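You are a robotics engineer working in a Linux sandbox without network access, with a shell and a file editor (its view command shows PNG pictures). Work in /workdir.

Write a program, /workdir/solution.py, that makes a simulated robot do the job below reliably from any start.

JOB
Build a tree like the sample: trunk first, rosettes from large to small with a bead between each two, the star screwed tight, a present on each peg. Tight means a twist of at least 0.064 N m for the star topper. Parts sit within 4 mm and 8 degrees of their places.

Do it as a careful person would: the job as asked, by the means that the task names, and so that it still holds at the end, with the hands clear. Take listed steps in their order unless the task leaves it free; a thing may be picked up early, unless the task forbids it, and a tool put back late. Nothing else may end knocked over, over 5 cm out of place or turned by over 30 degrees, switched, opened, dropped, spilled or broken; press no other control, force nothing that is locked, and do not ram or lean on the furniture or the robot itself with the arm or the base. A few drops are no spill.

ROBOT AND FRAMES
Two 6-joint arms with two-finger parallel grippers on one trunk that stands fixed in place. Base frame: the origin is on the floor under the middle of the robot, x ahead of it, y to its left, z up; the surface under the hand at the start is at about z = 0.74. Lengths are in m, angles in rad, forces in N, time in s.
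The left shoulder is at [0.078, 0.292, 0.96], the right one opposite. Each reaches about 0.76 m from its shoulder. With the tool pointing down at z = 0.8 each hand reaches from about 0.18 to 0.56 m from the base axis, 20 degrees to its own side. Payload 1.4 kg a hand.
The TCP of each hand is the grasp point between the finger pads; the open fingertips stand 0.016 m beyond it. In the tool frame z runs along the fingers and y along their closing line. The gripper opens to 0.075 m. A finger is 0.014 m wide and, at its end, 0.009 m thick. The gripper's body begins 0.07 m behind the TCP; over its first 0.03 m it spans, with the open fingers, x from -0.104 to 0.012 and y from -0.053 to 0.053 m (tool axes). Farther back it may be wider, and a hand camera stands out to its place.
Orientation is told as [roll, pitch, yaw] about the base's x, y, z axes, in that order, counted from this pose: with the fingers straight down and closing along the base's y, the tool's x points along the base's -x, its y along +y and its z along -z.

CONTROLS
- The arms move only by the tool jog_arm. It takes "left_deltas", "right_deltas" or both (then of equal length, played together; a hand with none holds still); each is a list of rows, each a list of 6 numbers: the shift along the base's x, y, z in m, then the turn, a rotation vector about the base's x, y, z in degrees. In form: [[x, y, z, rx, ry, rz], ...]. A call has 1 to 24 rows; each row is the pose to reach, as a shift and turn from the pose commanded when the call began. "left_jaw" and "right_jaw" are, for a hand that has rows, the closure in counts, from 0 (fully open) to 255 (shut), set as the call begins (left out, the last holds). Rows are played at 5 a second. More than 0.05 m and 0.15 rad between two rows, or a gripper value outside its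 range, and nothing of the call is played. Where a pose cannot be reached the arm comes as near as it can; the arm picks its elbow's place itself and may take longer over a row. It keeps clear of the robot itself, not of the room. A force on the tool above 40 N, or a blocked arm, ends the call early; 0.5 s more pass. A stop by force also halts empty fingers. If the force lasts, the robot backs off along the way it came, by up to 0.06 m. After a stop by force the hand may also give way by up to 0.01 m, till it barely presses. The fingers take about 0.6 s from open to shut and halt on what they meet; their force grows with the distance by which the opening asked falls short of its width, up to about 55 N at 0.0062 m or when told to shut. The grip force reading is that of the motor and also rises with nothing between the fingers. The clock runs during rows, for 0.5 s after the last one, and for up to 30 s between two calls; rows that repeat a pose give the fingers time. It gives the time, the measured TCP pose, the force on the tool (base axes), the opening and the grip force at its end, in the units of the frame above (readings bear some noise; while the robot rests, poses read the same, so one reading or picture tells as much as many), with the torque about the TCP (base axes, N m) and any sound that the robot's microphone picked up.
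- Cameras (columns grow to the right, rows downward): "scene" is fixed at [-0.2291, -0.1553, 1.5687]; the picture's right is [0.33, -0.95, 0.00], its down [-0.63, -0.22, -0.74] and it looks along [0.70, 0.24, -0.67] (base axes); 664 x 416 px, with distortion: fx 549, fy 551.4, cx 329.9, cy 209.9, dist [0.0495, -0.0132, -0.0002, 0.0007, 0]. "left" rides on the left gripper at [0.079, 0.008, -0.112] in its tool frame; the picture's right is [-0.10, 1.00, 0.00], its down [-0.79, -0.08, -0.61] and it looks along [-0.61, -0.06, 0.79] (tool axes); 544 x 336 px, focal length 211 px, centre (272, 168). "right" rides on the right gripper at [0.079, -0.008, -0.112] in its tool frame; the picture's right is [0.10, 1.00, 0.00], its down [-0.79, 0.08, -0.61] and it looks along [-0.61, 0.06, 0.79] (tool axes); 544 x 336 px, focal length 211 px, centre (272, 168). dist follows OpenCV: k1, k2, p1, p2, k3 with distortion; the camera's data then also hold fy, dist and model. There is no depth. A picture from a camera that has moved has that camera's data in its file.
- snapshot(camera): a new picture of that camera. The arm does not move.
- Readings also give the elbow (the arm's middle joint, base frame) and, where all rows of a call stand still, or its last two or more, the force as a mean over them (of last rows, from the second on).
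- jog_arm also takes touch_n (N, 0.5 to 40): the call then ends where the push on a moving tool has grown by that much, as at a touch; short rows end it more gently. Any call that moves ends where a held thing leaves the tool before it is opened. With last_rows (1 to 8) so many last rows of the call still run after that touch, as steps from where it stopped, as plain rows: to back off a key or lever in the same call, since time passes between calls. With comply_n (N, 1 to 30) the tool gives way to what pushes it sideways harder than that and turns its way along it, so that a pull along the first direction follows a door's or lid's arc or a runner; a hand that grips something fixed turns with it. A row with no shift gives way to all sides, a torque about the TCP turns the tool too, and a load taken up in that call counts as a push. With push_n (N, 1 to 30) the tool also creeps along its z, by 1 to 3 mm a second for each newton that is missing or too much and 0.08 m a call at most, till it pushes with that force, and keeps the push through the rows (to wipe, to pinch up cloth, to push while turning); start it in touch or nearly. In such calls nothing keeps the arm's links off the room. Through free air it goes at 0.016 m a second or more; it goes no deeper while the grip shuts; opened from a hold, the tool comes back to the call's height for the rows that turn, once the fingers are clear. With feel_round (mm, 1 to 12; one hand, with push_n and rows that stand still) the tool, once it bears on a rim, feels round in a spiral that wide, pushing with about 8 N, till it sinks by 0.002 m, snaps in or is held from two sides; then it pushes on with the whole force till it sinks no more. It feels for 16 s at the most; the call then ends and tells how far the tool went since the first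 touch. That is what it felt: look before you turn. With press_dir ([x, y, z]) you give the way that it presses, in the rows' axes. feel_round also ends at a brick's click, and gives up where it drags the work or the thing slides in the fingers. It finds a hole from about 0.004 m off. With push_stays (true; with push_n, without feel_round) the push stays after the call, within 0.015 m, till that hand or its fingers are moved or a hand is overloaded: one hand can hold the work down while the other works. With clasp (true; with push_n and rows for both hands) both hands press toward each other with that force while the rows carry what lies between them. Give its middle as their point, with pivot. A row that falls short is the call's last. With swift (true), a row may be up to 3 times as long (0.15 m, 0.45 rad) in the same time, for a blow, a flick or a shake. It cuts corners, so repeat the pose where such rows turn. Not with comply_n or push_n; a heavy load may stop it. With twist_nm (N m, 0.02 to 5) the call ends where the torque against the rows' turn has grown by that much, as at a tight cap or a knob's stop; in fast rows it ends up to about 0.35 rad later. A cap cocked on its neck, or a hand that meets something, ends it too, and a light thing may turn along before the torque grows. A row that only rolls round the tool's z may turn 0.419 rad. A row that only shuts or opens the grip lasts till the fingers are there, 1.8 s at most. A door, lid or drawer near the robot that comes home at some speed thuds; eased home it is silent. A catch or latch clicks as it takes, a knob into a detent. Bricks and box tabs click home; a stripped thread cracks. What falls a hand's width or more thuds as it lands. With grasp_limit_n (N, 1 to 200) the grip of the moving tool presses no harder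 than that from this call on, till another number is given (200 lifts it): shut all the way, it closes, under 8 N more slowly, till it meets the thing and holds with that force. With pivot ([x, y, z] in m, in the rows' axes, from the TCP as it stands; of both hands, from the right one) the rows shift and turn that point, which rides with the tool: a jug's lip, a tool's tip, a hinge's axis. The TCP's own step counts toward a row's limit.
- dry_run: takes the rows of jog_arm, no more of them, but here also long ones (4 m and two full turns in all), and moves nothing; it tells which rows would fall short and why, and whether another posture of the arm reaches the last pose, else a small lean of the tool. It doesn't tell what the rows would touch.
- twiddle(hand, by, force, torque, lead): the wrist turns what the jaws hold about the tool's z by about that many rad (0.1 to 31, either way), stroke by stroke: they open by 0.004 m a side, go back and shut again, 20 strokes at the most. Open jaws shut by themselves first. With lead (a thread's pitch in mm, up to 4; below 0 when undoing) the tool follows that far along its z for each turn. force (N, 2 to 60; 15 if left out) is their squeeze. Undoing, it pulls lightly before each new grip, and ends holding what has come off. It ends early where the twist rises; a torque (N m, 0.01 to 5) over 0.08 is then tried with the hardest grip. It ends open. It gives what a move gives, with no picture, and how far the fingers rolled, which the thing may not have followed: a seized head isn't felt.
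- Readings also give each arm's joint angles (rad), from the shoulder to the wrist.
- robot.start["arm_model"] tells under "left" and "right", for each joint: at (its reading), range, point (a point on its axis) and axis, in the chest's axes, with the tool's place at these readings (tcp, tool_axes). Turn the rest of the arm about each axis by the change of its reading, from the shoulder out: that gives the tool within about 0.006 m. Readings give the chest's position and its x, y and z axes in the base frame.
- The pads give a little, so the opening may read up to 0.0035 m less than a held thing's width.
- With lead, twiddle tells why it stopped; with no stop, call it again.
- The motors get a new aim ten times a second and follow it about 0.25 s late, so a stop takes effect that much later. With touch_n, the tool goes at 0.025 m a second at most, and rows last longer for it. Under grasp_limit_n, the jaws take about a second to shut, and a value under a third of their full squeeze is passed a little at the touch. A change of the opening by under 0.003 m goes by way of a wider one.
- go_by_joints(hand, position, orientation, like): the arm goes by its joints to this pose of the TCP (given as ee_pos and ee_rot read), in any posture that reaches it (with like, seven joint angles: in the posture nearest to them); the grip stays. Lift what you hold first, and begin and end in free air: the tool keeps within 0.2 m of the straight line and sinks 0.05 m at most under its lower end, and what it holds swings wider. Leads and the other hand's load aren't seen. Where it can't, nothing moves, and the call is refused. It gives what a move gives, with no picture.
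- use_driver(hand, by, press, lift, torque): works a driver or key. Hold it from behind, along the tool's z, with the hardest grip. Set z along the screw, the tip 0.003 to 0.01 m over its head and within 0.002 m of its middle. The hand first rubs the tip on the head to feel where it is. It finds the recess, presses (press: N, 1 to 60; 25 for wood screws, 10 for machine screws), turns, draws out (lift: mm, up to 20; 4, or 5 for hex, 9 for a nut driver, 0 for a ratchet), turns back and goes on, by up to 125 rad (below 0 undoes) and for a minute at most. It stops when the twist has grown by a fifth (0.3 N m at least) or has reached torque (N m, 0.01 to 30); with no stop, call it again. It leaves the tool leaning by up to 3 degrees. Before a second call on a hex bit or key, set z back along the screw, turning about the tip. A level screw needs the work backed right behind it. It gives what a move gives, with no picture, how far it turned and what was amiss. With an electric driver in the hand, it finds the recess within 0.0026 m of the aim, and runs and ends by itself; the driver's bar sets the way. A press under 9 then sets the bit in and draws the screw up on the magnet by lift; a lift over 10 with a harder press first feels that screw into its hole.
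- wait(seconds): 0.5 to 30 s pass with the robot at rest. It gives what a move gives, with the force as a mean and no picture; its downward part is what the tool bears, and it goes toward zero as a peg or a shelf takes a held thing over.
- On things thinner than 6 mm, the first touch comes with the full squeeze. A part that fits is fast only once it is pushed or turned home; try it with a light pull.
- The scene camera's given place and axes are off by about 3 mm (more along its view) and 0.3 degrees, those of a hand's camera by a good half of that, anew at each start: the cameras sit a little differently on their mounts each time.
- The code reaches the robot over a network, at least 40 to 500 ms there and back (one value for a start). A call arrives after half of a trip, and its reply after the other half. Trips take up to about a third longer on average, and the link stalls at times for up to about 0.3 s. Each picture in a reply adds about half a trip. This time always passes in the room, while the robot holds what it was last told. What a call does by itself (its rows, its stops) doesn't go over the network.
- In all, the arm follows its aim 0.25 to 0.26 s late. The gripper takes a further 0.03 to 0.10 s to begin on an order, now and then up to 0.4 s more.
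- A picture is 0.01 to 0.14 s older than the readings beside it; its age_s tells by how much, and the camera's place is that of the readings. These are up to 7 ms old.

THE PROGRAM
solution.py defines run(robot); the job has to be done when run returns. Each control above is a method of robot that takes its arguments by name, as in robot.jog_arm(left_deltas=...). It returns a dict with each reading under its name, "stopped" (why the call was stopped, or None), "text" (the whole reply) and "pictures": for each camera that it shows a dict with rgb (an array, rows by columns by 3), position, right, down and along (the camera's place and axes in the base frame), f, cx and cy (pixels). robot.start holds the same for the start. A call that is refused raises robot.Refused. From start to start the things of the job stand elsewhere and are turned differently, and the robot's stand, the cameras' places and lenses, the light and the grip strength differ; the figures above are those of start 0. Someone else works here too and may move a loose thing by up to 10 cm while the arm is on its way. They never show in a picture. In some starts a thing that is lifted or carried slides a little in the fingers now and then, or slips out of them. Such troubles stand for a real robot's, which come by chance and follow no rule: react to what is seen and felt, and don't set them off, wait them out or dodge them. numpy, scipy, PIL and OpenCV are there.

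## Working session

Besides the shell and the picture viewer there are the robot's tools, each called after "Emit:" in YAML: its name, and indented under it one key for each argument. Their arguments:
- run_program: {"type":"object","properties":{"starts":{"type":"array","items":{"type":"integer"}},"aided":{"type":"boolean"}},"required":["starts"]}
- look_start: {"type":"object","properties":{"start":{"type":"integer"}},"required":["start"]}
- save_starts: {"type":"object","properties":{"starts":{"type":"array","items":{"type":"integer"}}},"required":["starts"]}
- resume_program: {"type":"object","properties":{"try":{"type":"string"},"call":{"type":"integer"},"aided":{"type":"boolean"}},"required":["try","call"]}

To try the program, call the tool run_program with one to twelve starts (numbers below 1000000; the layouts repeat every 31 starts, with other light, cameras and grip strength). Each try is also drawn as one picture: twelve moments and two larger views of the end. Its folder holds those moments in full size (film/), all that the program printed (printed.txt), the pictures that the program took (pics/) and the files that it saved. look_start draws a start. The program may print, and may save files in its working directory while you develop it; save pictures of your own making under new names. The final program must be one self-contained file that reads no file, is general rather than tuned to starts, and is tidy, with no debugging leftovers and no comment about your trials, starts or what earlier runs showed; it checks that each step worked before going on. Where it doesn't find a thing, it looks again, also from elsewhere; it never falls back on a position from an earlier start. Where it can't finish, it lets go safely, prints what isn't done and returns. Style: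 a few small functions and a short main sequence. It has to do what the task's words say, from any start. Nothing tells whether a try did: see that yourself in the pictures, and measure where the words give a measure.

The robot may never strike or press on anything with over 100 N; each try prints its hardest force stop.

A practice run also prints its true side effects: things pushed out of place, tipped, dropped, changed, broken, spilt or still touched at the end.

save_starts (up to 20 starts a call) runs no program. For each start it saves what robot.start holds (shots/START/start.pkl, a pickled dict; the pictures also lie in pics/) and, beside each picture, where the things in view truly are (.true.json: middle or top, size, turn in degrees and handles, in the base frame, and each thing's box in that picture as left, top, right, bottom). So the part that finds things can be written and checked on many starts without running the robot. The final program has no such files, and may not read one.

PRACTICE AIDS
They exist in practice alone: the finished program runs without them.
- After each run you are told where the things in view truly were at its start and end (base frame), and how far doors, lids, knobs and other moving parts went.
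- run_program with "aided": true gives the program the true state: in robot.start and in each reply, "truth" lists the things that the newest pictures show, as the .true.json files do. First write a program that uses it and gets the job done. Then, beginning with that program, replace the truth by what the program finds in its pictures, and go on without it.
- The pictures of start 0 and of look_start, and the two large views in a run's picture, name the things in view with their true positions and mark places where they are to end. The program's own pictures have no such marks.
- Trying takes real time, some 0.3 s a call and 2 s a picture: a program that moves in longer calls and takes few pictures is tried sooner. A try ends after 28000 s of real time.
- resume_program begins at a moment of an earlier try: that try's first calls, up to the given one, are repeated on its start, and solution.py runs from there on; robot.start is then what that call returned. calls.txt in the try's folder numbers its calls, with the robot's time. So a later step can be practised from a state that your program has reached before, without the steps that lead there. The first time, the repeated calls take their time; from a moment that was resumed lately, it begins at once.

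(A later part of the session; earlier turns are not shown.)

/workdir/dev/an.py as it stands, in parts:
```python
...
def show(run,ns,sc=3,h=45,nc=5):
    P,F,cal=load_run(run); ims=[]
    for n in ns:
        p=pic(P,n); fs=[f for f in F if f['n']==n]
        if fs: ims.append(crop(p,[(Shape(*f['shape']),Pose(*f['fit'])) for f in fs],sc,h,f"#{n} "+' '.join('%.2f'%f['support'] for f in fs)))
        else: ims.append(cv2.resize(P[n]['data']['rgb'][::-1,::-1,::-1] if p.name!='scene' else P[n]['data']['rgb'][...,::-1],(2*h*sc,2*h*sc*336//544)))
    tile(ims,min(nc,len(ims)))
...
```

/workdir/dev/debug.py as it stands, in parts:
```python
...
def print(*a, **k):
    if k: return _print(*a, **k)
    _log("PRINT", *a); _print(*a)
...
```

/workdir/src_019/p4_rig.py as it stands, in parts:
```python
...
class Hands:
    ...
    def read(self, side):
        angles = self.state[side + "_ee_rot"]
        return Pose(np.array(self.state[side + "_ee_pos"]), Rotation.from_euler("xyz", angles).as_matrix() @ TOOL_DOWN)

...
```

Emit:
run_program:
  starts: [47,48,50,51,52,53,54,55,56,57,58,59]
  aided: true

```text
start 47: the program ran to its end; ended at 1307 s after 681 calls; force stops 0; side effects: none; picture: runs/019_start47/film.png
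truly, at the start (base frame, m): tree stand middle [0.447, 0.019, 0.868], turned -85.0 degrees; tree trunk middle [0.324, -0.191, 0.754], turned -76.0 degrees; paper rosette middle [0.556, 0.255, 0.749], turned -81.0 degrees; spacer bead middle [0.281, 0.193, 0.748], turned 123.0 degrees; paper rosette middle [0.532, -0.198, 0.749], turned -79.0 degrees; spacer bead middle [0.347, 0.027, 0.748], turned -94.0 degrees; paper rosette middle [0.383, 0.406, 0.749], turned -71.0 degrees; spacer bead middle [0.282, 0.051, 0.748], turned -120.0 degrees; paper rosette middle [0.431, -0.365, 0.749], turned -84.0 degrees; spacer bead middle [0.328, -0.125, 0.748], turned -84.0 degrees; paper rosette middle [0.356, 0.196, 0.749], turned -104.0 degrees; spacer bead middle [0.286, -0.054, 0.748], turned -121.0 degrees; paper rosette middle [0.391, -0.193, 0.749], turned -105.0 degrees; round present middle [0.566, 0.066, 0.755], turned -67.0 degrees; round present middle [0.592, -0.004, 0.755], turned -79.0 degrees; star topper middle [0.324, -0.393, 0.774], turned -139.0 degrees
truly, at the end (base frame, m): tree stand middle [0.475, 0.011, 0.868], turned -105.0 degrees; paper rosette middle [0.476, 0.011, 0.797], turned -124.0 degrees; paper rosette middle [0.476, 0.011, 0.832], turned -71.0 degrees; spacer bead middle [0.475, 0.011, 0.884], turned -108.0 degrees; paper rosette middle [0.475, 0.011, 0.867], turned -144.0 degrees; spacer bead middle [0.475, 0.011, 0.954], turned -160.0 degrees; paper rosette middle [0.475, 0.011, 0.902], turned -49.0 degrees; spacer bead middle [0.475, 0.011, 0.919], turned -78.0 degrees; paper rosette middle [0.475, 0.011, 0.936], turned -140.0 degrees; paper rosette middle [0.475, 0.011, 0.971], turned -110.0 degrees; round present middle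 [0.566, 0.066, 0.755], turned -67.0 degrees; round present middle [0.592, -0.004, 0.755], turned -79.0 degrees; star topper middle [0.475, 0.011, 1.024], turned 102.0 degrees
Trouble: the fingers did not meet the star.
Trouble: the part is not to be seen.
Trouble: the part is not to be seen.
Trouble: the part is not to be seen.
Trouble: the part is not to be seen.
Trouble: the part is not to be seen.
Trouble: the part is not to be seen.
Not done: screwing the star tight, finding the pegs, the first present, the second present

start 48: the program ran to its end; ended at 1177 s after 593 calls; force stops 0; side effects: none; picture: runs/019_start48/film.png
truly, at the start (base frame, m): tree stand middle [0.471, -0.073, 0.868], turned -96.0 degrees; tree trunk middle [0.377, -0.234, 0.754], turned -95.0 degrees; paper rosette middle [0.668, 0.098, 0.749], turned -117.0 degrees; spacer bead middle [0.342, 0.053, 0.748], turned -83.0 degrees; paper rosette middle [0.616, -0.337, 0.749], turned -95.0 degrees; spacer bead middle [0.365, -0.004, 0.748], turned -92.0 degrees; paper rosette middle [0.484, 0.31, 0.749], turned -54.0 degrees; spacer bead middle [0.361, -0.059, 0.748], turned -105.0 degrees; paper rosette middle [0.407, -0.435, 0.749], turned -118.0 degrees; spacer bead middle [0.365, -0.126, 0.748], turned -91.0 degrees; paper rosette middle [0.428, 0.119, 0.749], turned -59.0 degrees; spacer bead middle [0.37, -0.169, 0.748], turned -91.0 degrees; paper rosette middle [0.487, -0.259, 0.749], turned -71.0 degrees; round present middle [0.629, -0.059, 0.755], turned -91.0 degrees; round present middle [0.657, -0.143, 0.755], turned -95.0 degrees; star topper middle [0.359, -0.309, 0.774], turned -19.0 degrees
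truly, at the end (base frame, m): tree stand middle [0.467, -0.07, 0.868], turned -100.0 degrees; tree trunk middle [0.467, -0.069, 0.774], turned -70.0 degrees; paper rosette middle [0.468, -0.07, 0.797], turned -157.0 degrees; paper rosette middle [0.467, -0.069, 0.832], turned -67.0 degrees; spacer bead middle [0.467, -0.07, 0.849], turned -94.0 degrees; paper rosette middle [0.467, -0.07, 0.867], turned -111.0 degrees; spacer bead middle [0.468, -0.07, 0.815], turned -114.0 degrees; paper rosette middle [0.467, -0.069, 0.902], turned -76.0 degrees; paper rosette middle [0.467, -0.07, 0.936], turned -78.0 degrees; paper rosette middle [0.467, -0.07, 0.971], turned -43.0 degrees; round present middle [0.482, 0.016, 0.775], turned -130.0 degrees; round present middle [0.452, -0.156, 0.775], turned -40.0 degrees; star topper middle [0.467, -0.07, 1.019], turned 27.0 degrees
The tree is built.

start 50: the program ran to its end; ended at 1154 s after 640 calls; force stops 0; side effects: none; picture: runs/019_start50/film.png
truly, at the start (base frame, m): tree stand middle [0.541, -0.076, 0.868], turned 78.0 degrees; tree trunk middle [0.44, -0.289, 0.754], turned -58.0 degrees; paper rosette middle [0.689, 0.14, 0.749], turned -88.0 degrees; spacer bead middle [0.375, -0.007, 0.748], turned -92.0 degrees; paper rosette middle [0.653, -0.324, 0.749], turned -84.0 degrees; spacer bead middle [0.418, -0.003, 0.748], turned -112.0 degrees; paper rosette middle [0.532, 0.258, 0.749], turned -75.0 degrees; spacer bead middle [0.386, -0.135, 0.748], turned -79.0 degrees; paper rosette middle [0.568, -0.465, 0.749], turned -94.0 degrees; spacer bead middle [0.417, -0.051, 0.748], turned -71.0 degrees; paper rosette middle [0.504, 0.103, 0.749], turned -106.0 degrees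; spacer bead middle [0.433, -0.24, 0.748], turned -82.0 degrees; paper rosette middle [0.525, -0.298, 0.749], turned -18.0 degrees; round present middle [0.662, -0.062, 0.755], turned -116.0 degrees; round present middle [0.663, -0.138, 0.755], turned -60.0 degrees; star topper middle [0.416, -0.372, 0.774], turned -176.0 degrees
truly, at the end (base frame, m): tree stand middle [0.536, -0.07, 0.868], turned 74.0 degrees; tree trunk middle [0.537, -0.07, 0.774], turned -3.0 degrees; paper rosette middle [0.537, -0.07, 0.797], turned -111.0 degrees; spacer bead middle [0.537, -0.07, 0.815], turned -115.0 degrees; paper rosette middle [0.537, -0.07, 0.832], turned -54.0 degrees; paper rosette middle [0.537, -0.07, 0.867], turned -110.0 degrees; spacer bead middle [0.536, -0.07, 0.919], turned -90.0 degrees; paper rosette middle [0.537, -0.07, 0.902], turned -62.0 degrees; paper rosette middle [0.537, -0.07, 0.936], turned -128.0 degrees; spacer bead middle [0.537, -0.07, 0.954], turned -70.0 degrees; paper rosette middle [0.537, -0.07, 0.971], turned 2.0 degrees; round present middle [0.56, 0.015, 0.775], turned 170.0 degrees; round present middle [0.512, -0.154, 0.775], turned -42.0 degrees; star topper middle [0.536, -0.07, 1.019], turned -156.0 degrees
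The tree is built.

start 51: the program ran to its end; ended at 1178 s after 633 calls; force stops 0; side effects: none; picture: runs/019_start51/film.png
truly, at the start (base frame, m): tree stand middle [0.476, 0.053, 0.868], turned -83.0 degrees; tree trunk middle [0.372, -0.099, 0.754], turned -80.0 degrees; paper rosette middle [0.684, 0.265, 0.749], turned -53.0 degrees; spacer bead middle [0.451, 0.245, 0.748], turned -84.0 degrees; paper rosette middle [0.576, -0.16, 0.749], turned -84.0 degrees; spacer bead middle [0.367, 0.163, 0.748], turned -86.0 degrees; paper rosette middle [0.425, 0.419, 0.749], turned -107.0 degrees; spacer bead middle [0.353, 0.08, 0.748], turned -96.0 degrees; paper rosette middle [0.563, -0.317, 0.749], turned 109.0 degrees; spacer bead middle [0.359, 0.023, 0.748], turned 102.0 degrees; paper rosette middle [0.524, 0.275, 0.749], turned -105.0 degrees; spacer bead middle [0.338, -0.031, 0.748], turned -106.0 degrees; paper rosette middle [0.443, -0.121, 0.749], turned -115.0 degrees; round present middle [0.615, 0.083, 0.755], turned -71.0 degrees; round present middle [0.605, 0.017, 0.755], turned -105.0 degrees; star topper middle [0.361, -0.178, 0.774], turned -123.0 degrees
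truly, at the end (base frame, m): tree stand middle [0.477, 0.058, 0.868], turned -90.0 degrees; tree trunk middle [0.478, 0.058, 0.774], turned -60.0 degrees; paper rosette middle [0.478, 0.058, 0.797], turned -91.0 degrees; paper rosette middle [0.478, 0.058, 0.832], turned -77.0 degrees; paper rosette middle [0.478, 0.058, 0.867], turned -150.0 degrees; spacer bead middle [0.478, 0.058, 0.954], turned -116.0 degrees; paper rosette middle [0.478, 0.058, 0.902], turned 147.0 degrees; spacer bead middle [0.478, 0.058, 0.815], turned 122.0 degrees; paper rosette middle [0.478, 0.058, 0.936], turned -139.0 degrees; spacer bead middle [0.478, 0.058, 0.849], turned -104.0 degrees; paper rosette middle [0.478, 0.058, 0.971], turned -103.0 degrees; round present middle [0.476, 0.145, 0.775], turned -85.0 degrees; round present middle [0.478, -0.03, 0.775], turned -87.0 degrees; star topper middle [0.477, 0.058, 1.019], turned -141.0 degrees
Trouble: the rosette is not where it was.
The tree is built.

start 52: the program ran to its end; ended at 1214 s after 676 calls; force stops 0; side effects: none; picture: runs/019_start52/film.png
truly, at the start (base frame, m): tree stand middle [0.541, -0.077, 0.868], turned -86.0 degrees; tree trunk middle [0.414, -0.261, 0.754], turned -57.0 degrees; paper rosette middle [0.662, 0.168, 0.749], turned -80.0 degrees; spacer bead middle [0.499, 0.062, 0.748], turned -93.0 degrees; paper rosette middle [0.669, -0.29, 0.749], turned -151.0 degrees; spacer bead middle [0.437, 0.042, 0.748], turned 59.0 degrees; paper rosette middle [0.502, 0.279, 0.749], turned -98.0 degrees; spacer bead middle [0.432, -0.05, 0.748], turned -108.0 degrees; paper rosette middle [0.508, -0.495, 0.749], turned 1.0 degrees; spacer bead middle [0.386,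 -0.05, 0.748], turned -72.0 degrees; paper rosette middle [0.472, 0.146, 0.749], turned -54.0 degrees; spacer bead middle [0.404, -0.166, 0.748], turned -118.0 degrees; paper rosette middle [0.5, -0.274, 0.749], turned -81.0 degrees; round present middle [0.662, -0.027, 0.755], turned 112.0 degrees; round present middle [0.663, -0.089, 0.755], turned 94.0 degrees; star topper middle [0.384, -0.393, 0.774], turned -80.0 degrees
truly, at the end (base frame, m): tree stand middle [0.537, -0.074, 0.868], turned -90.0 degrees; tree trunk middle [0.538, -0.074, 0.774], turned -47.0 degrees; paper rosette middle [0.538, -0.074, 0.797], turned -111.0 degrees; spacer bead middle [0.538, -0.074, 0.954], turned -85.0 degrees; paper rosette middle [0.537, -0.074, 0.832], turned -133.0 degrees; spacer bead middle [0.538, -0.074, 0.815], turned 43.0 degrees; paper rosette middle [0.538, -0.074, 0.867], turned -138.0 degrees; spacer bead middle [0.538, -0.074, 0.884], turned -138.0 degrees; paper rosette middle [0.538, -0.074, 0.902], turned 42.0 degrees; spacer bead middle [0.538, -0.074, 0.849], turned -93.0 degrees; paper rosette middle [0.538, -0.074, 0.936], turned -85.0 degrees; spacer bead middle [0.538, -0.074, 0.919], turned -119.0 degrees; paper rosette middle [0.538, -0.074, 0.971], turned -63.0 degrees; round present middle [0.537, 0.014, 0.775], turned 49.0 degrees; round present middle [0.536, -0.161, 0.775], turned 131.0 degrees; star topper middle [0.537, -0.074, 1.019], turned 2.0 degrees
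The tree is built.

start 53: the program ran to its end; ended at 1389 s after 655 calls; force stops 0; side effects: none; picture: runs/019_start53/film.png
truly, at the start (base frame, m): tree stand middle [0.511, -0.059, 0.868], turned -91.0 degrees; tree trunk middle [0.375, -0.242, 0.754], turned -89.0 degrees; paper rosette middle [0.655, 0.18, 0.749], turned -90.0 degrees; spacer bead middle [0.355, 0.09, 0.748], turned -52.0 degrees; paper rosette middle [0.645, -0.265, 0.749], turned -73.0 degrees; spacer bead middle [0.364, 0.031, 0.748], turned -145.0 degrees; paper rosette middle [0.418, 0.301, 0.749], turned 100.0 degrees; spacer bead middle [0.415, -0.109, 0.748], turned -86.0 degrees; paper rosette middle [0.452, -0.384, 0.749], turned -90.0 degrees; spacer bead middle [0.362, -0.053, 0.748], turned -105.0 degrees; paper rosette middle [0.429, 0.17, 0.749], turned 91.0 degrees; spacer bead middle [0.486, -0.204, 0.748], turned 30.0 degrees; paper rosette middle [0.51, -0.272, 0.749], turned -75.0 degrees; round present middle [0.637, 0.013, 0.755], turned -53.0 degrees; round present middle [0.629, -0.083, 0.755], turned -110.0 degrees; star topper middle [0.552, -0.414, 0.774], turned 55.0 degrees
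truly, at the end (base frame, m): tree stand middle [0.508, -0.057, 0.868], turned -95.0 degrees; tree trunk middle [0.508, -0.057, 0.774], turned -66.0 degrees; paper rosette middle [0.508, -0.057, 0.797], turned -111.0 degrees; paper rosette middle [0.508, -0.057, 0.832], turned -42.0 degrees; paper rosette middle [0.508, -0.056, 0.867], turned 68.0 degrees; spacer bead middle [0.508, -0.056, 0.849], turned -87.0 degrees; paper rosette middle [0.508, -0.056, 0.902], turned -45.0 degrees; spacer bead middle [0.508, -0.057, 0.815], turned -111.0 degrees; paper rosette middle [0.508, -0.057, 0.936], turned 69.0 degrees; paper rosette middle [0.508, -0.057, 0.971], turned -54.0 degrees; round present middle [0.515, 0.031, 0.775], turned -83.0 degrees; round present middle [0.5, -0.144, 0.775], turned -84.0 degrees; star topper middle [0.508, -0.057, 1.019], turned 26.0 degrees
The tree is built.

start 54: the program ran to its end; ended at 1317 s after 680 calls; force stops 0; side effects: none; picture: runs/019_start54/film.png
truly, at the start (base frame, m): tree stand middle [0.515, -0.105, 0.868], turned -93.0 degrees; tree trunk middle [0.401, -0.185, 0.754], turned -93.0 degrees; paper rosette middle [0.652, 0.126, 0.749], turned -117.0 degrees; spacer bead middle [0.402, 0.037, 0.748], turned -64.0 degrees; paper rosette middle [0.575, -0.305, 0.749], turned -90.0 degrees; spacer bead middle [0.414, -0.101, 0.748], turned -64.0 degrees; paper rosette middle [0.403, 0.253, 0.749], turned -99.0 degrees; spacer bead middle [0.369, -0.041, 0.748], turned -107.0 degrees; paper rosette middle [0.477, -0.44, 0.749], turned 76.0 degrees; spacer bead middle [0.342, -0.095, 0.748], turned -117.0 degrees; paper rosette middle [0.443, 0.123, 0.749], turned -57.0 degrees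; spacer bead middle [0.332, -0.209, 0.748], turned -51.0 degrees; paper rosette middle [0.44, -0.299, 0.749], turned -118.0 degrees; round present middle [0.636, -0.049, 0.755], turned -107.0 degrees; round present middle [0.644, -0.113, 0.755], turned -63.0 degrees; star topper middle [0.343, -0.348, 0.774], turned 54.0 degrees
truly, at the end (base frame, m): tree stand middle [0.51, -0.101, 0.868], turned -98.0 degrees; tree trunk middle [0.51, -0.101, 0.774], turned -111.0 degrees; paper rosette middle [0.51, -0.101, 0.797], turned -156.0 degrees; spacer bead middle [0.51, -0.101, 0.815], turned -92.0 degrees; paper rosette middle [0.51, -0.101, 0.832], turned -70.0 degrees; paper rosette middle [0.51, -0.101, 0.867], turned -111.0 degrees; paper rosette middle [0.51, -0.101, 0.902], turned 101.0 degrees; spacer bead middle [0.51, -0.101, 0.919], turned -137.0 degrees; paper rosette middle [0.51, -0.101, 0.936], turned -87.0 degrees; spacer bead middle [0.51, -0.101, 0.954], turned -34.0 degrees; paper rosette middle [0.51, -0.101, 0.971], turned -59.0 degrees; round present middle [0.499, -0.188, 0.775], turned -40.0 degrees; round present middle [0.522, -0.014, 0.775], turned -121.0 degrees; star topper middle [0.51, -0.101, 1.019], turned 22.0 degrees
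Trouble: the fingers closed to 0 mm on the trunk.
The tree is built.

start 55: the program ran to its end; ended at 1314 s after 657 calls; force stops 0; side effects: none; picture: runs/019_start55/film.png
truly, at the start (base frame, m): tree stand middle [0.52, -0.092, 0.868], turned -79.0 degrees; tree trunk middle [0.413, -0.291, 0.754], turned -79.0 degrees; paper rosette middle [0.71, 0.119, 0.749], turned -97.0 degrees; spacer bead middle [0.49, 0.069, 0.748], turned -91.0 degrees; paper rosette middle [0.618, -0.304, 0.749], turned -93.0 degrees; spacer bead middle [0.406, 0.045, 0.748], turned -109.0 degrees; paper rosette middle [0.538, 0.29, 0.749], turned 101.0 degrees; spacer bead middle [0.402, -0.008, 0.748], turned -53.0 degrees; paper rosette middle [0.485, -0.446, 0.749], turned -55.0 degrees; spacer bead middle [0.394, -0.101, 0.748], turned -109.0 degrees; paper rosette middle [0.458, 0.154, 0.749], turned -120.0 degrees; spacer bead middle [0.378, -0.159, 0.748], turned -78.0 degrees; paper rosette middle [0.491, -0.299, 0.749], turned -103.0 degrees; round present middle [0.652, -0.082, 0.755], turned -63.0 degrees; round present middle [0.677, -0.137, 0.755], turned 118.0 degrees; star topper middle [0.518, -0.563, 0.774], turned 101.0 degrees
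truly, at the end (base frame, m): tree stand middle [0.514, -0.089, 0.868], turned -84.0 degrees; tree trunk middle [0.514, -0.089, 0.774], turned -50.0 degrees; paper rosette middle [0.515, -0.089, 0.797], turned -120.0 degrees; spacer bead middle [0.515, -0.089, 0.919], turned -112.0 degrees; paper rosette middle [0.514, -0.089, 0.832], turned -76.0 degrees; spacer bead middle [0.515, -0.089, 0.884], turned -139.0 degrees; paper rosette middle [0.515, -0.089, 0.867], turned 65.0 degrees; spacer bead middle [0.514, -0.089, 0.815], turned -81.0 degrees; paper rosette middle [0.515, -0.089, 0.902], turned -12.0 degrees; spacer bead middle [0.514, -0.089, 0.849], turned -123.0 degrees; paper rosette middle [0.515, -0.089, 0.936], turned -141.0 degrees; spacer bead middle [0.515, -0.089, 0.954], turned -103.0 degrees; paper rosette middle [0.515, -0.089, 0.971], turned -85.0 degrees; round present middle [0.504, -0.002, 0.775], turned -156.0 degrees; round present middle [0.524, -0.176, 0.775], turned 173.0 degrees; star topper middle [0.514, -0.089, 1.019], turned -158.0 degrees
Trouble: the star is not where it was.
The tree is built.

start 56: the program ran to its end; ended at 1288 s after 662 calls; force stops 0; side effects: none; picture: runs/019_start56/film.png
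truly, at the start (base frame, m): tree stand middle [0.532, -0.035, 0.868], turned -76.0 degrees; tree trunk middle [0.386, -0.242, 0.754], turned -66.0 degrees; paper rosette middle [0.685, 0.208, 0.749], turned -97.0 degrees; spacer bead middle [0.405, 0.091, 0.748], turned -74.0 degrees; paper rosette middle [0.625, -0.255, 0.749], turned -90.0 degrees; spacer bead middle [0.505, 0.134, 0.748], turned -106.0 degrees; paper rosette middle [0.582, 0.378, 0.749], turned -33.0 degrees; spacer bead middle [0.402, -0.024, 0.748], turned -118.0 degrees; paper rosette middle [0.478, -0.336, 0.749], turned 24.0 degrees; spacer bead middle [0.377, -0.109, 0.748], turned -84.0 degrees; paper rosette middle [0.514, 0.212, 0.749], turned -64.0 degrees; spacer bead middle [0.419, -0.099, 0.748], turned 84.0 degrees; paper rosette middle [0.484, -0.204, 0.749], turned -110.0 degrees; round present middle [0.688, 0.026, 0.755], turned -67.0 degrees; round present middle [0.679, -0.049, 0.755], turned -95.0 degrees; star topper middle [0.362, -0.32, 0.774], turned -52.0 degrees
truly, at the end (base frame, m): tree stand middle [0.529, -0.033, 0.868], turned -79.0 degrees; tree trunk middle [0.529, -0.033, 0.774], turned 2.0 degrees; paper rosette middle [0.53, -0.033, 0.797], turned -112.0 degrees; paper rosette middle [0.529, -0.033, 0.832], turned -71.0 degrees; spacer bead middle [0.529, -0.033, 0.849], turned -121.0 degrees; paper rosette middle [0.529, -0.033, 0.867], turned -72.0 degrees; spacer bead middle [0.529, -0.034, 0.884], turned -105.0 degrees; paper rosette middle [0.529, -0.034, 0.902], turned 46.0 degrees; paper rosette middle [0.529, -0.033, 0.936], turned -92.0 degrees; spacer bead middle [0.53, -0.033, 0.815], turned 94.0 degrees; paper rosette middle [0.529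, -0.034, 0.971], turned -96.0 degrees; round present middle [0.513, 0.053, 0.775], turned -107.0 degrees; round present middle [0.545, -0.119, 0.775], turned -61.0 degrees; star topper middle [0.529, -0.033, 1.019], turned 28.0 degrees
The tree is built.

start 57: the program ran to its end; ended at 1198 s after 661 calls; force stops 0; side effects: none; picture: runs/019_start57/film.png
truly, at the start (base frame, m): tree stand middle [0.439, -0.051, 0.868], turned -94.0 degrees; tree trunk middle [0.309, -0.236, 0.754], turned -94.0 degrees; paper rosette middle [0.583, 0.157, 0.749], turned -95.0 degrees; spacer bead middle [0.301, 0.094, 0.748], turned -104.0 degrees; paper rosette middle [0.541, -0.286, 0.749], turned -92.0 degrees; spacer bead middle [0.273, 0.022, 0.748], turned -91.0 degrees; paper rosette middle [0.378, 0.311, 0.749], turned -77.0 degrees; spacer bead middle [0.318, -0.015, 0.748], turned -105.0 degrees; paper rosette middle [0.477, -0.422, 0.749], turned -115.0 degrees; spacer bead middle [0.309, -0.078, 0.748], turned -82.0 degrees; paper rosette middle [0.405, 0.178, 0.749], turned -107.0 degrees; spacer bead middle [0.325, -0.153, 0.748], turned -66.0 degrees; paper rosette middle [0.404, -0.252, 0.749], turned 15.0 degrees; round present middle [0.596, -0.006, 0.755], turned -103.0 degrees; round present middle [0.592, -0.127, 0.755], turned -77.0 degrees; star topper middle [0.315, -0.376, 0.774], turned 167.0 degrees
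truly, at the end (base frame, m): tree stand middle [0.434, -0.047, 0.868], turned -99.0 degrees; tree trunk middle [0.434, -0.047, 0.774], turned -70.0 degrees; paper rosette middle [0.434, -0.047, 0.797], turned -117.0 degrees; spacer bead middle [0.434, -0.047, 0.815], turned -129.0 degrees; paper rosette middle [0.434, -0.047, 0.832], turned -70.0 degrees; spacer bead middle [0.434, -0.047, 0.954], turned -70.0 degrees; paper rosette middle [0.434, -0.047, 0.867], turned -115.0 degrees; paper rosette middle [0.434, -0.047, 0.902], turned -39.0 degrees; spacer bead middle [0.434, -0.047, 0.849], turned -70.0 degrees; paper rosette middle [0.434, -0.047, 0.936], turned -135.0 degrees; spacer bead middle [0.434, -0.047, 0.919], turned -55.0 degrees; paper rosette middle [0.434, -0.047, 0.971], turned 35.0 degrees; round present middle [0.448, 0.04, 0.775], turned -162.0 degrees; round present middle [0.42, -0.133, 0.775], turned -16.0 degrees; star topper middle [0.434, -0.047, 1.019], turned -148.0 degrees
Trouble: the bead is not where it was.
Trouble: the cameras do not show the star over its pin.
The tree is built.

start 58: the program ran to its end; ended at 1359 s after 677 calls; force stops 0; side effects: none; picture: runs/019_start58/film.png
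truly, at the start (base frame, m): tree stand middle [0.464, -0.092, 0.868], turned -90.0 degrees; tree trunk middle [0.316, -0.284, 0.754], turned -64.0 degrees; paper rosette middle [0.54, 0.112, 0.749], turned -84.0 degrees; spacer bead middle [0.358, -0.053, 0.748], turned -71.0 degrees; paper rosette middle [0.556, -0.317, 0.749], turned -101.0 degrees; spacer bead middle [0.29, 0.002, 0.748], turned -112.0 degrees; paper rosette middle [0.51, 0.305, 0.749], turned 11.0 degrees; spacer bead middle [0.288, -0.07, 0.748], turned -126.0 degrees; paper rosette middle [0.372, -0.414, 0.749], turned -106.0 degrees; spacer bead middle [0.374, -0.188, 0.748], turned -75.0 degrees; paper rosette middle [0.312, 0.119, 0.749], turned -112.0 degrees; spacer bead middle [0.316, -0.228, 0.748], turned -68.0 degrees; paper rosette middle [0.437, -0.271, 0.749], turned -89.0 degrees; round present middle [0.432, 0.059, 0.755], turned -82.0 degrees; round present middle [0.606, -0.053, 0.755], turned 25.0 degrees; star topper middle [0.261, -0.313, 0.774], turned -99.0 degrees
truly, at the end (base frame, m): tree stand middle [0.46, -0.089, 0.868], turned -95.0 degrees; paper rosette middle [0.46, -0.089, 0.797], turned -115.0 degrees; paper rosette middle [0.46, -0.089, 0.832], turned -79.0 degrees; paper rosette middle [0.46, -0.089, 0.867], turned -29.0 degrees; paper rosette middle [0.46, -0.089, 0.902], turned -61.0 degrees; paper rosette middle [0.46, -0.089, 0.936], turned -148.0 degrees; paper rosette middle [0.46, -0.089, 0.971], turned -70.0 degrees; round present middle [0.468, -0.002, 0.775], turned -135.0 degrees; round present middle [0.453, -0.176, 0.775], turned 107.0 degrees; star topper middle [0.46, -0.089, 1.019], turned -45.0 degrees
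Trouble: the part is not to be seen.
The tree is built.

start 59: the program ran to its end; ended at 341 s after 179 calls; force stops 0; side effects: none; picture: runs/019_start59/film.png
truly, at the start (base frame, m): tree stand middle [0.514, -0.074, 0.868], turned -87.0 degrees; tree trunk middle [0.362, -0.234, 0.754], turned 144.0 degrees; paper rosette middle [0.608, 0.135, 0.749], turned -94.0 degrees; spacer bead middle [0.353, 0.103, 0.748], turned -99.0 degrees; paper rosette middle [0.605, -0.336, 0.749], turned -9.0 degrees; spacer bead middle [0.488, 0.106, 0.748], turned -106.0 degrees; paper rosette middle [0.404, 0.273, 0.749], turned -96.0 degrees; spacer bead middle [0.347, -0.061, 0.748], turned 94.0 degrees; paper rosette middle [0.52, -0.475, 0.749], turned -89.0 degrees; spacer bead middle [0.403, -0.162, 0.748], turned -69.0 degrees; paper rosette middle [0.422, 0.1, 0.749], turned -88.0 degrees; spacer bead middle [0.339, -0.138, 0.748], turned -119.0 degrees; paper rosette middle [0.421, -0.322, 0.749], turned -75.0 degrees; round present middle [0.672, -0.089, 0.755], turned 22.0 degrees; round present middle [0.612, -0.133, 0.755], turned -80.0 degrees; star topper middle [0.358, -0.322, 0.774], turned -83.0 degrees
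truly, at the end (base frame, m): tree stand middle [0.514, -0.074, 0.868], turned -87.0 degrees; tree trunk middle [0.362, -0.234, 0.754], turned 144.0 degrees; paper rosette middle [0.608, 0.135, 0.749], turned -94.0 degrees; spacer bead middle [0.353, 0.103, 0.748], turned -99.0 degrees; paper rosette middle [0.605, -0.336, 0.749], turned -9.0 degrees; spacer bead middle [0.488, 0.106, 0.748], turned -106.0 degrees; paper rosette middle [0.404, 0.273, 0.749], turned -96.0 degrees; spacer bead middle [0.347, -0.061, 0.748], turned 94.0 degrees; paper rosette middle [0.52, -0.475, 0.749], turned -89.0 degrees; spacer bead middle [0.403, -0.162, 0.748], turned -69.0 degrees; paper rosette middle [0.422, 0.1, 0.749], turned -88.0 degrees; spacer bead middle [0.339, -0.138, 0.748], turned -119.0 degrees; paper rosette middle [0.421, -0.322, 0.749], turned -75.0 degrees; round present middle [0.672, -0.089, 0.755], turned 22.0 degrees; round present middle [0.612, -0.133, 0.755], turned -80.0 degrees; star topper middle [0.358, -0.322, 0.774], turned -83.0 degrees
Trouble: the present is not where it was.
Trouble: the present is not where it was.
Trouble: the present is not where it was.
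Trouble: the present is not where it was.
Trouble: the present is not where it was.
Trouble: the present is not where it was.
Trouble: the present is not where it was.
Not done: the trunk (30 mm), the rosette (140 mm), the bead (22 mm), the rosette (122 mm), the bead (22 mm), the rosette (104 mm), the bead (22 mm), the rosette (86 mm), the bead (22 mm), the rosette (68 mm), the bead (22 mm), the rosette (52 mm), screwing the star tight, finding the pegs, the first present, the second present
```

```bash
cd /workdir; grep -n "FOUND STAR\|stroke\|PRINT\|CALL\|SURVEY" runs/019_start47/log.txt | cut -c1-260 | tail -42
```

```text
167:  27.7 SURVEY 7 True [448.1, 19.8, 995.5] yaw 95.0 [('pr', 14, 566, 66), ('pr', 14, 591, -4), ('ro', 62, 533, -199), ('ro', 27, 391, -194), ('ro', 44, 431, -366), ('ro', 52, 382, 408), ('ro', 34, 356, 197), ('ro', 70, 555, 256), ('tr', 15, 324, -191), ('be
829: 875.4 FOUND STAR left [-1.0, -0.3, -1.9]
835: 893.5 stroke False plate -81 w 10 Tz 0.02 [('tree', [0.448, 0.019, 0.868], -86.0, 0), ('star', [0.448, 0.019, 1.025], 100.0, 0)]
840: 909.5 stroke False plate 10 w 48 Tz 0.05 [('tree', [0.454, 0.019, 0.868], -90.0, 0), ('star', [0.454, 0.019, 1.024], 12.0, 0)]
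845: 928.7 stroke False plate -81 w 10 Tz 0.04 [('tree', [0.459, 0.019, 0.868], -93.0, 0), ('star', [0.459, 0.019, 1.024], -79.0, 0)]
850: 945.3 stroke False plate 10 w 48 Tz 0.1 [('tree', [0.468, 0.015, 0.868], -99.0, 0), ('star', [0.468, 0.015, 1.024], -168.0, 0)]
859: 970.4 stroke False plate -80 w 9 Tz 0.07 [('tree', [0.475, 0.011, 0.868], -105.0, 0), ('star', [0.475, 0.011, 1.024], 102.0, 0)]
864: 984.4 PRINT Trouble: the fingers did not meet the star.
1059:1032.6 SURVEY 101 False [448.1, 19.8, 995.5] yaw 95.0 [('pr', 14, 590, -4)]
1074:1063.8 PRINT Trouble: the part is not to be seen.
1093:1110.1 SURVEY 113 False [448.1, 19.8, 995.5] yaw 95.0 [('pr', 14, 591, -5)]
1094:1110.1 PRINT Trouble: the part is not to be seen.
1113:1156.8 SURVEY 123 False [448.1, 19.8, 995.5] yaw 95.0 [('pr', 14, 590, -4)]
1114:1156.8 PRINT Trouble: the part is not to be seen.
1133:1203.2 SURVEY 133 False [448.1, 19.8, 995.5] yaw 95.0 [('pr', 14, 590, -4)]
1134:1203.2 PRINT Trouble: the part is not to be seen.
1153:1249.7 SURVEY 143 False [448.1, 19.8, 995.5] yaw 95.0 [('pr', 14, 590, -4)]
1154:1249.7 PRINT Trouble: the part is not to be seen.
1173:1296.1 SURVEY 153 False [448.1, 19.8, 995.5] yaw 95.0 [('pr', 14, 591, -4)]
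1174:1296.1 PRINT Trouble: the part is not to be seen.
1179:1306.3 PRINT Not done: screwing the star tight, finding the pegs, the first present, the second present
```

```bash
cd /workdir; grep -v "play" runs/019_start59/log.txt | grep -v "locate.*brass" | cut -c1-330 | head -30; cat dev/an.py | head -40
```

```text
  22.2 SURVEY 7 True [513.2, -75.6, 995.5] yaw 92.5 [('be', 11, 486, 105), ('ro', 61, 601, -337), ('pr', 14, 607, -134), ('pr', 14, 667, -91), ('tr', 15, 361, -236), ('be', 11, 401, -164), ('ro', 33, 421, 99), ('ro', 68, 605, 134), ('ro', 43, 516, -477), ('st', 25, 356, -325), ('be', 11, 352, 102), ('be', 11, 337, -140), ('ro', 
  57.6    locate #7 right gold sup 0.95 [1.4, 0.2, 1.3]
  61.3    locate #8 right gold sup 0.52 [3.5, 1.3, 8.2]
  61.3    locate #7 right gold sup 0.95 [1.4, 0.2, 1.3]
  61.3    locate #8 right gold sup 0.52 [3.5, 1.3, 8.2]
  61.3    locate #7 right gold sup 0.39 [0.0, 0.7, 0.3]
  61.3    locate #8 right gold sup 0.29 [0.1, 1.3, 1.2]
  61.3 PRINT Trouble: the present is not where it was.
  85.6 SURVEY 16 True [512.3, -76.6, 995.5] yaw 93.5 [('be', 11, 486, 104), ('ro', 61, 601, -337), ('pr', 14, 608, -135), ('pr', 14, 667, -91), ('tr', 15, 360, -236), ('be', 11, 400, -164), ('ro', 33, 421, 99), ('ro', 68, 605, 133), ('ro', 43, 516, -477), ('st', 25, 356, -325), ('be', 11, 337, -140), ('ro', 51, 404, 272), ('be',
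 103.6    locate #16 right gold sup 0.95 [0.6, 1.7, 1.1]
 107.3    locate #17 right gold sup 0.47 [3.4, 1.5, 7.8]
 107.3    locate #16 right gold sup 0.95 [0.6, 1.7, 1.1]
 107.3    locate #17 right gold sup 0.47 [3.4, 1.5, 7.8]
 107.3    locate #16 right gold sup 0.39 [0.3, 0.1, 0.3]
 107.3    locate #17 right gold sup 0.29 [0.3, 0.6, 1.2]
 107.3 PRINT Trouble: the present is not where it was.
 131.7 SURVEY 25 True [512.7, -76.5, 995.5] yaw 93.0 [('pr', 14, 667, -91), ('be', 11, 486, 104), ('ro', 33, 421, 99), ('ro', 61, 601, -337), ('pr', 14, 608, -135), ('tr', 15, 361, -236), ('be', 11, 401, -164), ('ro', 68, 606, 133), ('ro', 43, 516, -477), ('st', 25, 356, -324), ('be', 11, 337, -140), ('ro', 51, 404, 272), ('be',
 149.9    locate #25 right gold sup 0.95 [0.8, 1.4, 1.1]
 153.5    locate #26 right gold sup 0.42 [3.0, 1.8, 7.2]
 153.5    locate #25 right gold sup 0.95 [0.8, 1.4, 1.1]
 153.5    locate #26 right gold sup 0.42 [3.0, 1.8, 7.2]
 153.5    locate #25 right gold sup 0.38 [0.2, 0.3, 0.3]
 153.5    locate #26 right gold sup 0.30 [0.5, 1.1, 1.8]
 153.5 PRINT Trouble: the present is not where it was.
 176.4 SURVEY 34 True [513.0, -75.9, 995.5] yaw 93.0 [('be', 11, 486, 105), ('ro', 61, 601, -337), ('pr', 14, 608, -135), ('tr', 15, 360, -235), ('be', 11, 400, -164), ('ro', 33, 421, 99), ('ro', 67, 605, 133), ('ro', 43, 516, -477), ('st', 25, 356, -324), ('pr', 14, 667, -91), ('be', 11, 337, -140), ('ro', 51, 404, 272), ('be',
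 194.1    locate #34 right gold sup 0.94 [0.7, 1.2, 1.1]
 197.7    locate #35 right gold sup 0.49 [3.4, 1.8, 8.0]
 197.7    locate #34 right gold sup 0.94 [0.7, 1.2, 1.1]
 197.7    locate #35 right gold sup 0.49 [3.4, 1.8, 8.0]
 197.7    locate #34 right gold sup 0.41 [-0.0, 0.9, 0.3]
"usage: an.py RUN n1 n2 ... : crops of the fits in these pictures"
import sys; sys.path.insert(0,'/workdir/dev')
from lib import *; setup(globals())
def load_run(run):
    P,F,cal=pickle.load(open(f'/workdir/runs/{run}/debug.pkl','rb'))[:3]
    return P,F,cal
def pic(P,n):
    d=P[n]; p=Picture(d['name'],d['data']); p.pose=Pose(*d['pose']); return p
def show(run,ns,sc=3,h=45,nc=5):
    P,F,cal=load_run(run); ims=[]
    for n in ns:
        p=pic(P,n); fs=[f for f in F if f['n']==n]
        if fs: ims.append(crop(p,[(Shape(*f['shape']),Pose(*f['fit'])) for f in fs],sc,h,f"#{n} "+' '.join('%.2f'%f['support'] for f in fs)))
        else: ims.append(cv2.resize(P[n]['data']['rgb'][::-1,::-1,::-1] if p.name!='scene' else P[n]['data']['rgb'][...,::-1],(2*h*sc,2*h*sc*336//544)))
    tile(ims,min(nc,len(ims)))
if __name__=='__main__':
    show(sys.argv[1],[int(a) for a in sys.argv[2:]])
```

```bash
cd /workdir; python - <<'E'
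import sys; sys.path.insert(0,'/workdir/dev')
import an
an.show('019_start59',[7,8,16,17],sc=4,h=55,nc=4)
E
sed -n 815,866p runs/019_start47/log.txt | cut -c1-200
```

```text
 846.7       play 455 r at [446.8, 22.7, 1025.7] yt 39 47 lag [0.0, -0.3, 2.8] w 9.5 F [-0.5, -0.6, 2.2] Tz 0.0 
 849.7       play 456 l at [357.3, 382.0, 1094.6] yt 15 43 lag [-0.2, 0.0, -0.7] w 75.1 F [-0.4, -1.5, -0.6] Tz 0.04 
 851.3       play 457 l at [357.3, 382.2, 1094.8] yt 15 43 lag [-0.2, 0.1, -0.6] w 75.1 F [0.2, -0.1, -1.0] Tz -0.03 
 853.9       play 458 r at [447.2, 20.7, 1026.1] yt -5 47 lag [-0.2, -0.6, 3.0] w 9.5 F [0.3, 0.3, 1.0] Tz 0.02 
 855.5       play 459 r at [447.6, 21.2, 1024.4] yt -5 47 lag [0.2, 0.0, 1.2] w 49.5 F [-0.1, 0.3, 0.2] Tz 0.02 
 857.1       play 460 r at [419.4, 24.8, 1052.9] yt -5 47 lag [1.9, 0.8, -0.3] w 49.5 F [1.5, 1.9, 2.1] Tz -0.03 
 861.2       play 461 r at [357.5, -383.7, 1096.6] yt -15 43 lag [-0.1, -1.5, 1.0] w 49.5 F [-1.3, 0.6, -2.3] Tz 0.03 
 862.8       play 462 r at [357.8, -383.7, 1096.8] yt -15 43 lag [0.2, -1.5, 1.2] w 49.5 F [-0.6, 0.6, -0.2] Tz -0.02 
 866.9       play 463 l at [445.6, 41.1, 1063.0] yt -80 70 lag [0.8, 0.2, -0.1] w 75.1 F [-1.3, 1.1, -0.9] Tz 0.05 
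 868.5       play 464 l at [445.8, 41.3, 1063.0] yt -80 70 lag [1.0, 0.4, -0.1] w 75.1 F [-0.4, -0.4, 0.3] Tz -0.01 
 873.8       play 466 l at [426.7, 15.7, 1063.2] yt 9 70 lag [-0.2, -0.6, 0.1] w 75.1 F [-0.6, 3.0, -1.1] Tz -0.01 
 875.4       play 467 l at [426.9, 15.8, 1063.4] yt 9 70 lag [-0.0, -0.5, 0.3] w 75.1 F [-0.9, 0.2, -0.3] Tz 0.03 
 875.4    locate #89 left brass sup 0.47 [-1.7, -1.3, 3.9]
 875.4    locate #90 left brass sup 0.92 [1.7, -0.7, 5.6]
 875.4 FOUND STAR left [-1.0, -0.3, -1.9]
 878.6       play 469 l at [458.7, 18.5, 1036.0] yt -6 70 lag [-1.8, 0.3, 2.8] w 75.1 F [0.1, -0.9, 0.9] Tz 0.0 
 879.7       play 470 l at [460.7, 17.4, 1032.7] yt -6 70 lag [0.2, -0.7, -0.5] w 75.1 F [-1.1, 0.9, -0.2] Tz 0.0 
 886.1       play 471 l at [462.0, 17.7, 1031.5] yt -5 70 lag [1.5, -0.4, -1.7] w 10.1 F [-0.4, -0.4, 0.6] Tz 0.01 
 891.8       play 472 l at [451.2, 6.8, 1031.6] yt -80 70 lag [1.8, 0.7, -1.5] w 10.1 F [-0.4, 0.7, 0.5] Tz 0.02 
 893.5       play 473 l at [451.1, 6.0, 1031.9] yt -81 70 lag [1.8, 0.0, -1.3] w 74.7 F [0.6, 0.8, 0.4] Tz 0.01 
 893.5 stroke False plate -81 w 10 Tz 0.02 [('tree', [0.448, 0.019, 0.868], -86.0, 0), ('star', [0.448, 0.019, 1.025], 100.0, 0)]
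 897.9       play 474 l at [459.6, 21.4, 1034.3] yt 9 70 lag [-0.8, -0.2, 1.3] w 74.7 F [-0.7, -0.5, 0.6] Tz -0.02 
 901.7       play 475 l at [459.7, 21.7, 1031.6] yt 9 70 lag [-0.7, 0.1, -1.4] w 48.3 F [-0.4, -0.2, 0.8] Tz -0.01 
 907.9       play 476 l at [454.3, 8.8, 1031.4] yt -79 70 lag [4.7, 2.7, -1.6] w 48.3 F [-2.1, 1.8, -0.1] Tz 0.05 
 909.5       play 477 l at [452.0, 5.2, 1032.3] yt -80 70 lag [2.6, -0.8, -0.8] w 75.0 F [0.6, -0.2, 0.8] Tz 0.01 
 909.5 stroke False plate 10 w 48 Tz 0.05 [('tree', [0.454, 0.019, 0.868], -90.0, 0), ('star', [0.454, 0.019, 1.024], 12.0, 0)]
 913.9       play 478 l at [460.2, 20.6, 1032.9] yt 10 70 lag [-0.2, -1.0, 0.2] w 75.0 F [-1.3, 1.4, 0.0] Tz -0.01 
 920.2       play 479 l at [460.8, 20.7, 1032.2] yt 9 70 lag [0.4, -0.9, -0.5] w 9.8 F [0.7, -0.9, 0.4] Tz 0.0 
 926.9       play 480 l at [457.2, 10.3, 1033.1] yt -79 70 lag [7.5, 4.2, 0.3] w 9.8 F [-0.2, 1.5, -0.8] Tz 0.04 
 928.7       play 481 l at [450.8, 5.8, 1030.7] yt -81 70 lag [1.6, -0.3, -1.9] w 74.7 F [-0.7, 0.7, 0.3] Tz 0.0 
 928.7 stroke False plate -81 w 10 Tz 0.04 [('tree', [0.459, 0.019, 0.868], -93.0, 0), ('star', [0.459, 0.019, 1.024], -79.0, 0)]
 933.1       play 482 l at [461.6, 21.0, 1034.3] yt 9 70 lag [1.2, -0.6, 1.8] w 74.7 F [0.4, -0.9, 0.8] Tz 0.01 
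 937.1       play 483 l at [461.9, 20.0, 1032.8] yt 9 70 lag [1.5, -1.5, 0.3] w 48.2 F [-0.2, -0.4, 1.2] Tz 0.01 
 943.7       play 484 l at [457.1, 11.4, 1034.4] yt -79 70 lag [7.2, 5.3, 1.8] w 48.2 F [-0.8, 1.6, -0.1] Tz 0.1 
 945.3       play 485 l at [455.8, 9.3, 1032.1] yt -80 70 lag [6.1, 3.2, -0.5] w 75.0 F [-0.4, 0.2, 0.2] Tz 0.02 
 945.3 stroke False plate 10 w 48 Tz 0.1 [('tree', [0.468, 0.015, 0.868], -99.0, 0), ('star', [0.468, 0.015, 1.024], -168.0, 0)]
 949.7       play 486 l at [462.3, 20.3, 1033.8] yt 10 70 lag [1.9, -1.6, 1.6] w 75.0 F [0.4, 0.2, 0.4] Tz 0.03 
 950.9       play 487 l at [461.1, 21.3, 1028.7] yt 10 70 lag [0.7, -0.6, -3.5] w 75.0 F [0.3, -0.7, 0.2] Tz -0.01 
 952.1       play 488 l at [459.9, 22.1, 1028.4] yt 10 70 lag [-0.5, 0.1, -3.8] w 75.0 F [-0.1, -0.2, 0.1] Tz -0.01 
 953.3       play 489 l at [459.6, 22.9, 1030.0] yt 10 70 lag [-0.8, 0.9, -2.2] w 75.0 F [0.0, 0.2, -0.6] Tz -0.01 
 954.5       play 490 l at [460.8, 22.3, 1032.9] yt 10 70 lag [0.4, 0.3, 0.7] w 75.0 F [0.0, 0.6, -1.2] Tz 0.04 
 960.8       play 491 l at [460.3, 15.2, 1035.8] yt 9 70 lag [-0.1, -6.3, 3.6] w 9.4 F [0.5, -1.4, -0.5] Tz -0.07 
 968.7       play 492 l at [460.0, 12.4, 1039.4] yt -79 70 lag [10.0, 6.2, 7.2] w 9.2 F [2.5, 2.0, 0.1] Tz 0.07 
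 970.4       play 493 l at [453.2, 9.3, 1035.0] yt -80 70 lag [3.7, 3.2, 2.8] w 74.8 F [-0.3, -0.2, -0.6] Tz 0.03 
 970.4 stroke False plate -80 w 9 Tz 0.07 [('tree', [0.475, 0.011, 0.868], -105.0, 0), ('star', [0.475, 0.011, 1.024], 102.0, 0)]
 974.9       play 494 l at [460.8, 21.2, 1037.6] yt 10 70 lag [0.4, -0.5, 5.6] w 74.8 F [1.2, -1.0, 0.7] Tz 0.0 
 976.0       play 495 l at [460.3, 22.4, 1032.0] yt 10 70 lag [-0.1, 0.6, 0.0] w 74.8 F [0.1, 0.3, 0.5] Tz 0.03 
 982.6       play 496 l at [460.4, 21.9, 1030.4] yt 10 70 lag [-0.0, 0.2, -1.6] w 0.1 F [0.5, -0.4, -0.7] Tz 0.02 
 984.4       play 497 l at [460.7, 21.6, 1030.6] yt 10 70 lag [0.3, -0.1, -1.4] w 74.6 F [0.0, 0.4, 0.4] Tz -0.02 
 984.4 PRINT Trouble: the fingers did not meet the star.
 988.0       play 498 l at [268.7, 130.3, 1024.5] yt -5 8 lag [0.5, 0.2, 0.9] w 74.6 F [1.1, -1.6, 0.9] Tz 0.06 
 990.8       play 499 l at [268.8, 130.4, 1024.4] yt -5 8 lag [0.6, 0.2, 0.8] w 74.6 F [-0.3, 0.7, -0.2] Tz 0.01 
```

View /workdir/dev/a.png

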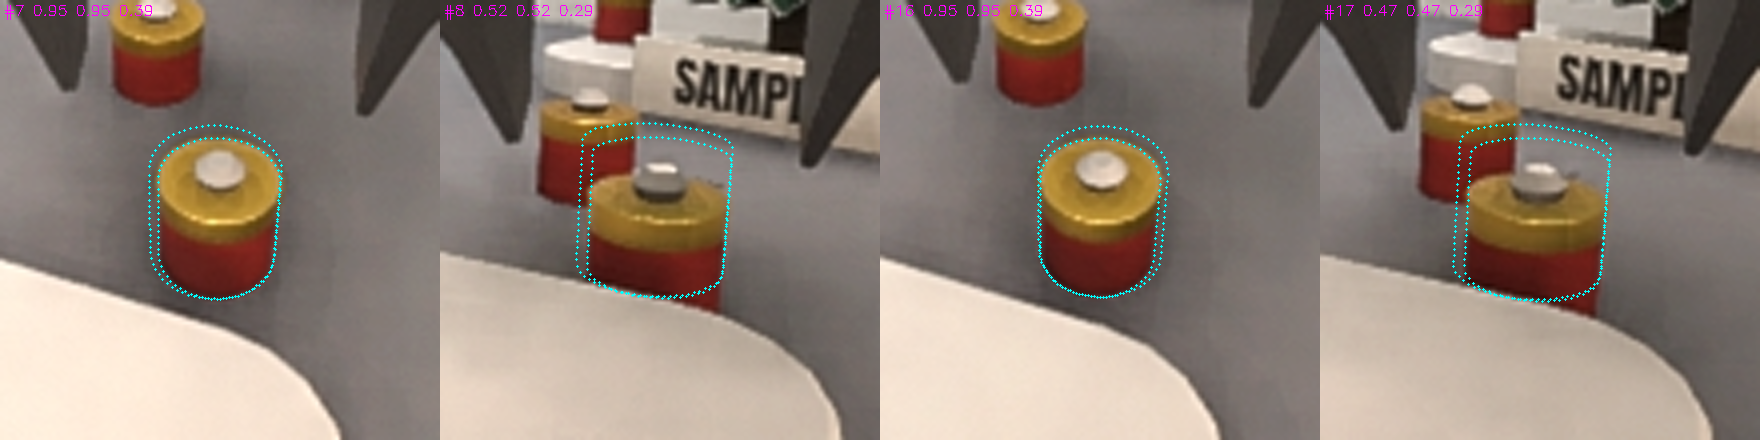

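```bash
cd /workdir; cat > dev/st.py <<'E'
"stand movement and lag per stroke"
import sys,re,glob,ast,numpy as np
for d in sorted(glob.glob(f'/workdir/runs/{sys.argv[1]}_start*')):
    L=open(d+'/log.txt').read().split('\n'); out=[]; p0=None; lags=[]
    for i,l in enumerate(L):
        if 'FOUND STAR' in l: out.append(l.split('STAR')[1].strip())
        if ' stroke ' in l:
            T=ast.literal_eval(l[l.index('[('):]) if '[(' in l else []
            t=[x for x in T if x[0]=='tree']
            lag=ast.literal_eval(re.search(r'lag (\[.*?\])',L[i-2]).group(1)); lags.append(lag)
            if t:
                p=np.r_[np.array(t[0][1][:2])*1e3,t[0][2]]
                if p0 is None: p0=p; out.append(str(p0))
                elif np.abs(p-last).max()>1.5: out.append('%d:%s'%(len(lags),(p-p0).round().astype(int).tolist()))
                last=p
    if lags: print(d[-7:],len(lags),' '.join(out),'lag',np.median(lags,0))
E
python dev/st.py 019; python dev/st.py 018
```

```text
start47 5 left [-1.0, -0.3, -1.9] [448.  19. -86.] 2:[6, 0, -4] 3:[11, 0, -7] 4:[20, -4, -13] 5:[27, -8, -19] lag [7.2 4.2 0.3]
start48 25 right [-0.6, -0.2, -3.9] [471. -73. -96.] 25:[-4, 3, -4] lag [-0.6  0.1 -2.7]
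start50 25 right [0.4, -0.2, -5.2] [540. -75.  79.] 24:[-1, 0, -1] 25:[-4, 5, -5] lag [-1.   0.5 -1.8]
start51 25 left [-1.9, 2.4, -1.7] [475.  54. -83.] 20:[2, 1, -1] 21:[0, 1, 0] 24:[2, 3, -2] 25:[2, 4, -7] lag [ 0.7  0.7 -2.7]
start52 25 right [-0.5, 1.2, -5.0] [541. -77. -86.] 24:[-2, 2, -2] 25:[-4, 3, -4] lag [-0.4  0.7 -2. ]
start53 25 right [-0.0, -0.6, -5.3] [511. -59. -91.] 25:[-3, 2, -4] lag [-1.   1.1 -1.3]
start54 25 right [-0.3, 0.0, -4.4] [ 515. -105.  -93.] 24:[-2, 2, -2] 25:[-5, 4, -5] lag [-0.2  0.9 -1.5]
start55 25 right [0.2, 0.2, -5.1] [520. -92. -79.] 24:[-2, 1, -1] 25:[-6, 3, -5] lag [-0.8  0.9 -1.6]
start56 25 right [-0.3, -2.1, -4.3] [532. -35. -76.] 25:[-3, 2, -3] lag [-0.6  0.2 -2.1]
start57 25 right [-1.6, -0.8, -2.8] [439. -51. -94.] 25:[-5, 4, -5] lag [-0.3  0.3 -1.5]
start58 26 right [0.5, 0.2, -3.4] [464. -92. -90.] 25:[-1, 1, -2] 26:[-4, 3, -5] lag [-0.5   1.45 -1.4 ]
start33 26 [527.  -8.  90.] 25:[-1, 1, -1] 26:[-3, 3, -3] lag [ 0.7  -2.15 -2.15]
start34 25 [512.  64. -89.] 25:[-5, 2, -8] lag [-2.2 -2.4 -3.5]
start35 25 [465. -79. -83.] 24:[-1, 0, -1] 25:[-4, 3, -5] lag [-0.6 -0.4 -2.9]
start38 26 [469.  79. -89.] 26:[-6, 3, -4] lag [ 0.1  -0.5  -2.55]
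start39 25 [ 519. -103.  -90.] 24:[-2, 1, -1] 25:[-4, 2, -2] lag [ 0.1 -0.8 -1.7]
start40 26 [535.  15. -90.] 26:[-1, 2, -2] lag [ 1.   -1.9  -2.35]
start41 25 [410. -70. -91.] 19:[-2, 1, 2] 24:[-2, 3, 0] 25:[-4, 5, -4] lag [-0.6 -1.1 -2.1]
start42 25 [ 504. -120.  -88.] 24:[-2, 1, -2] 25:[-4, 5, -7] lag [ 0.1  0.1 -1.6]
start43 26 [470.  75. -84.] 8:[-3, 0, 1] 25:[-8, 3, -2] 26:[-9, 3, -5] lag [-1.05  0.8  -2.2 ]
start45 26 [546. -47. -92.] 25:[-2, 2, -2] 26:[-5, 4, -4] lag [ 0.85 -0.9  -2.6 ]
start46 25 [470. -49. -79.] 24:[-2, 1, -2] 25:[-4, 1, -4] lag [ 0.1 -0.6 -2.2]
```

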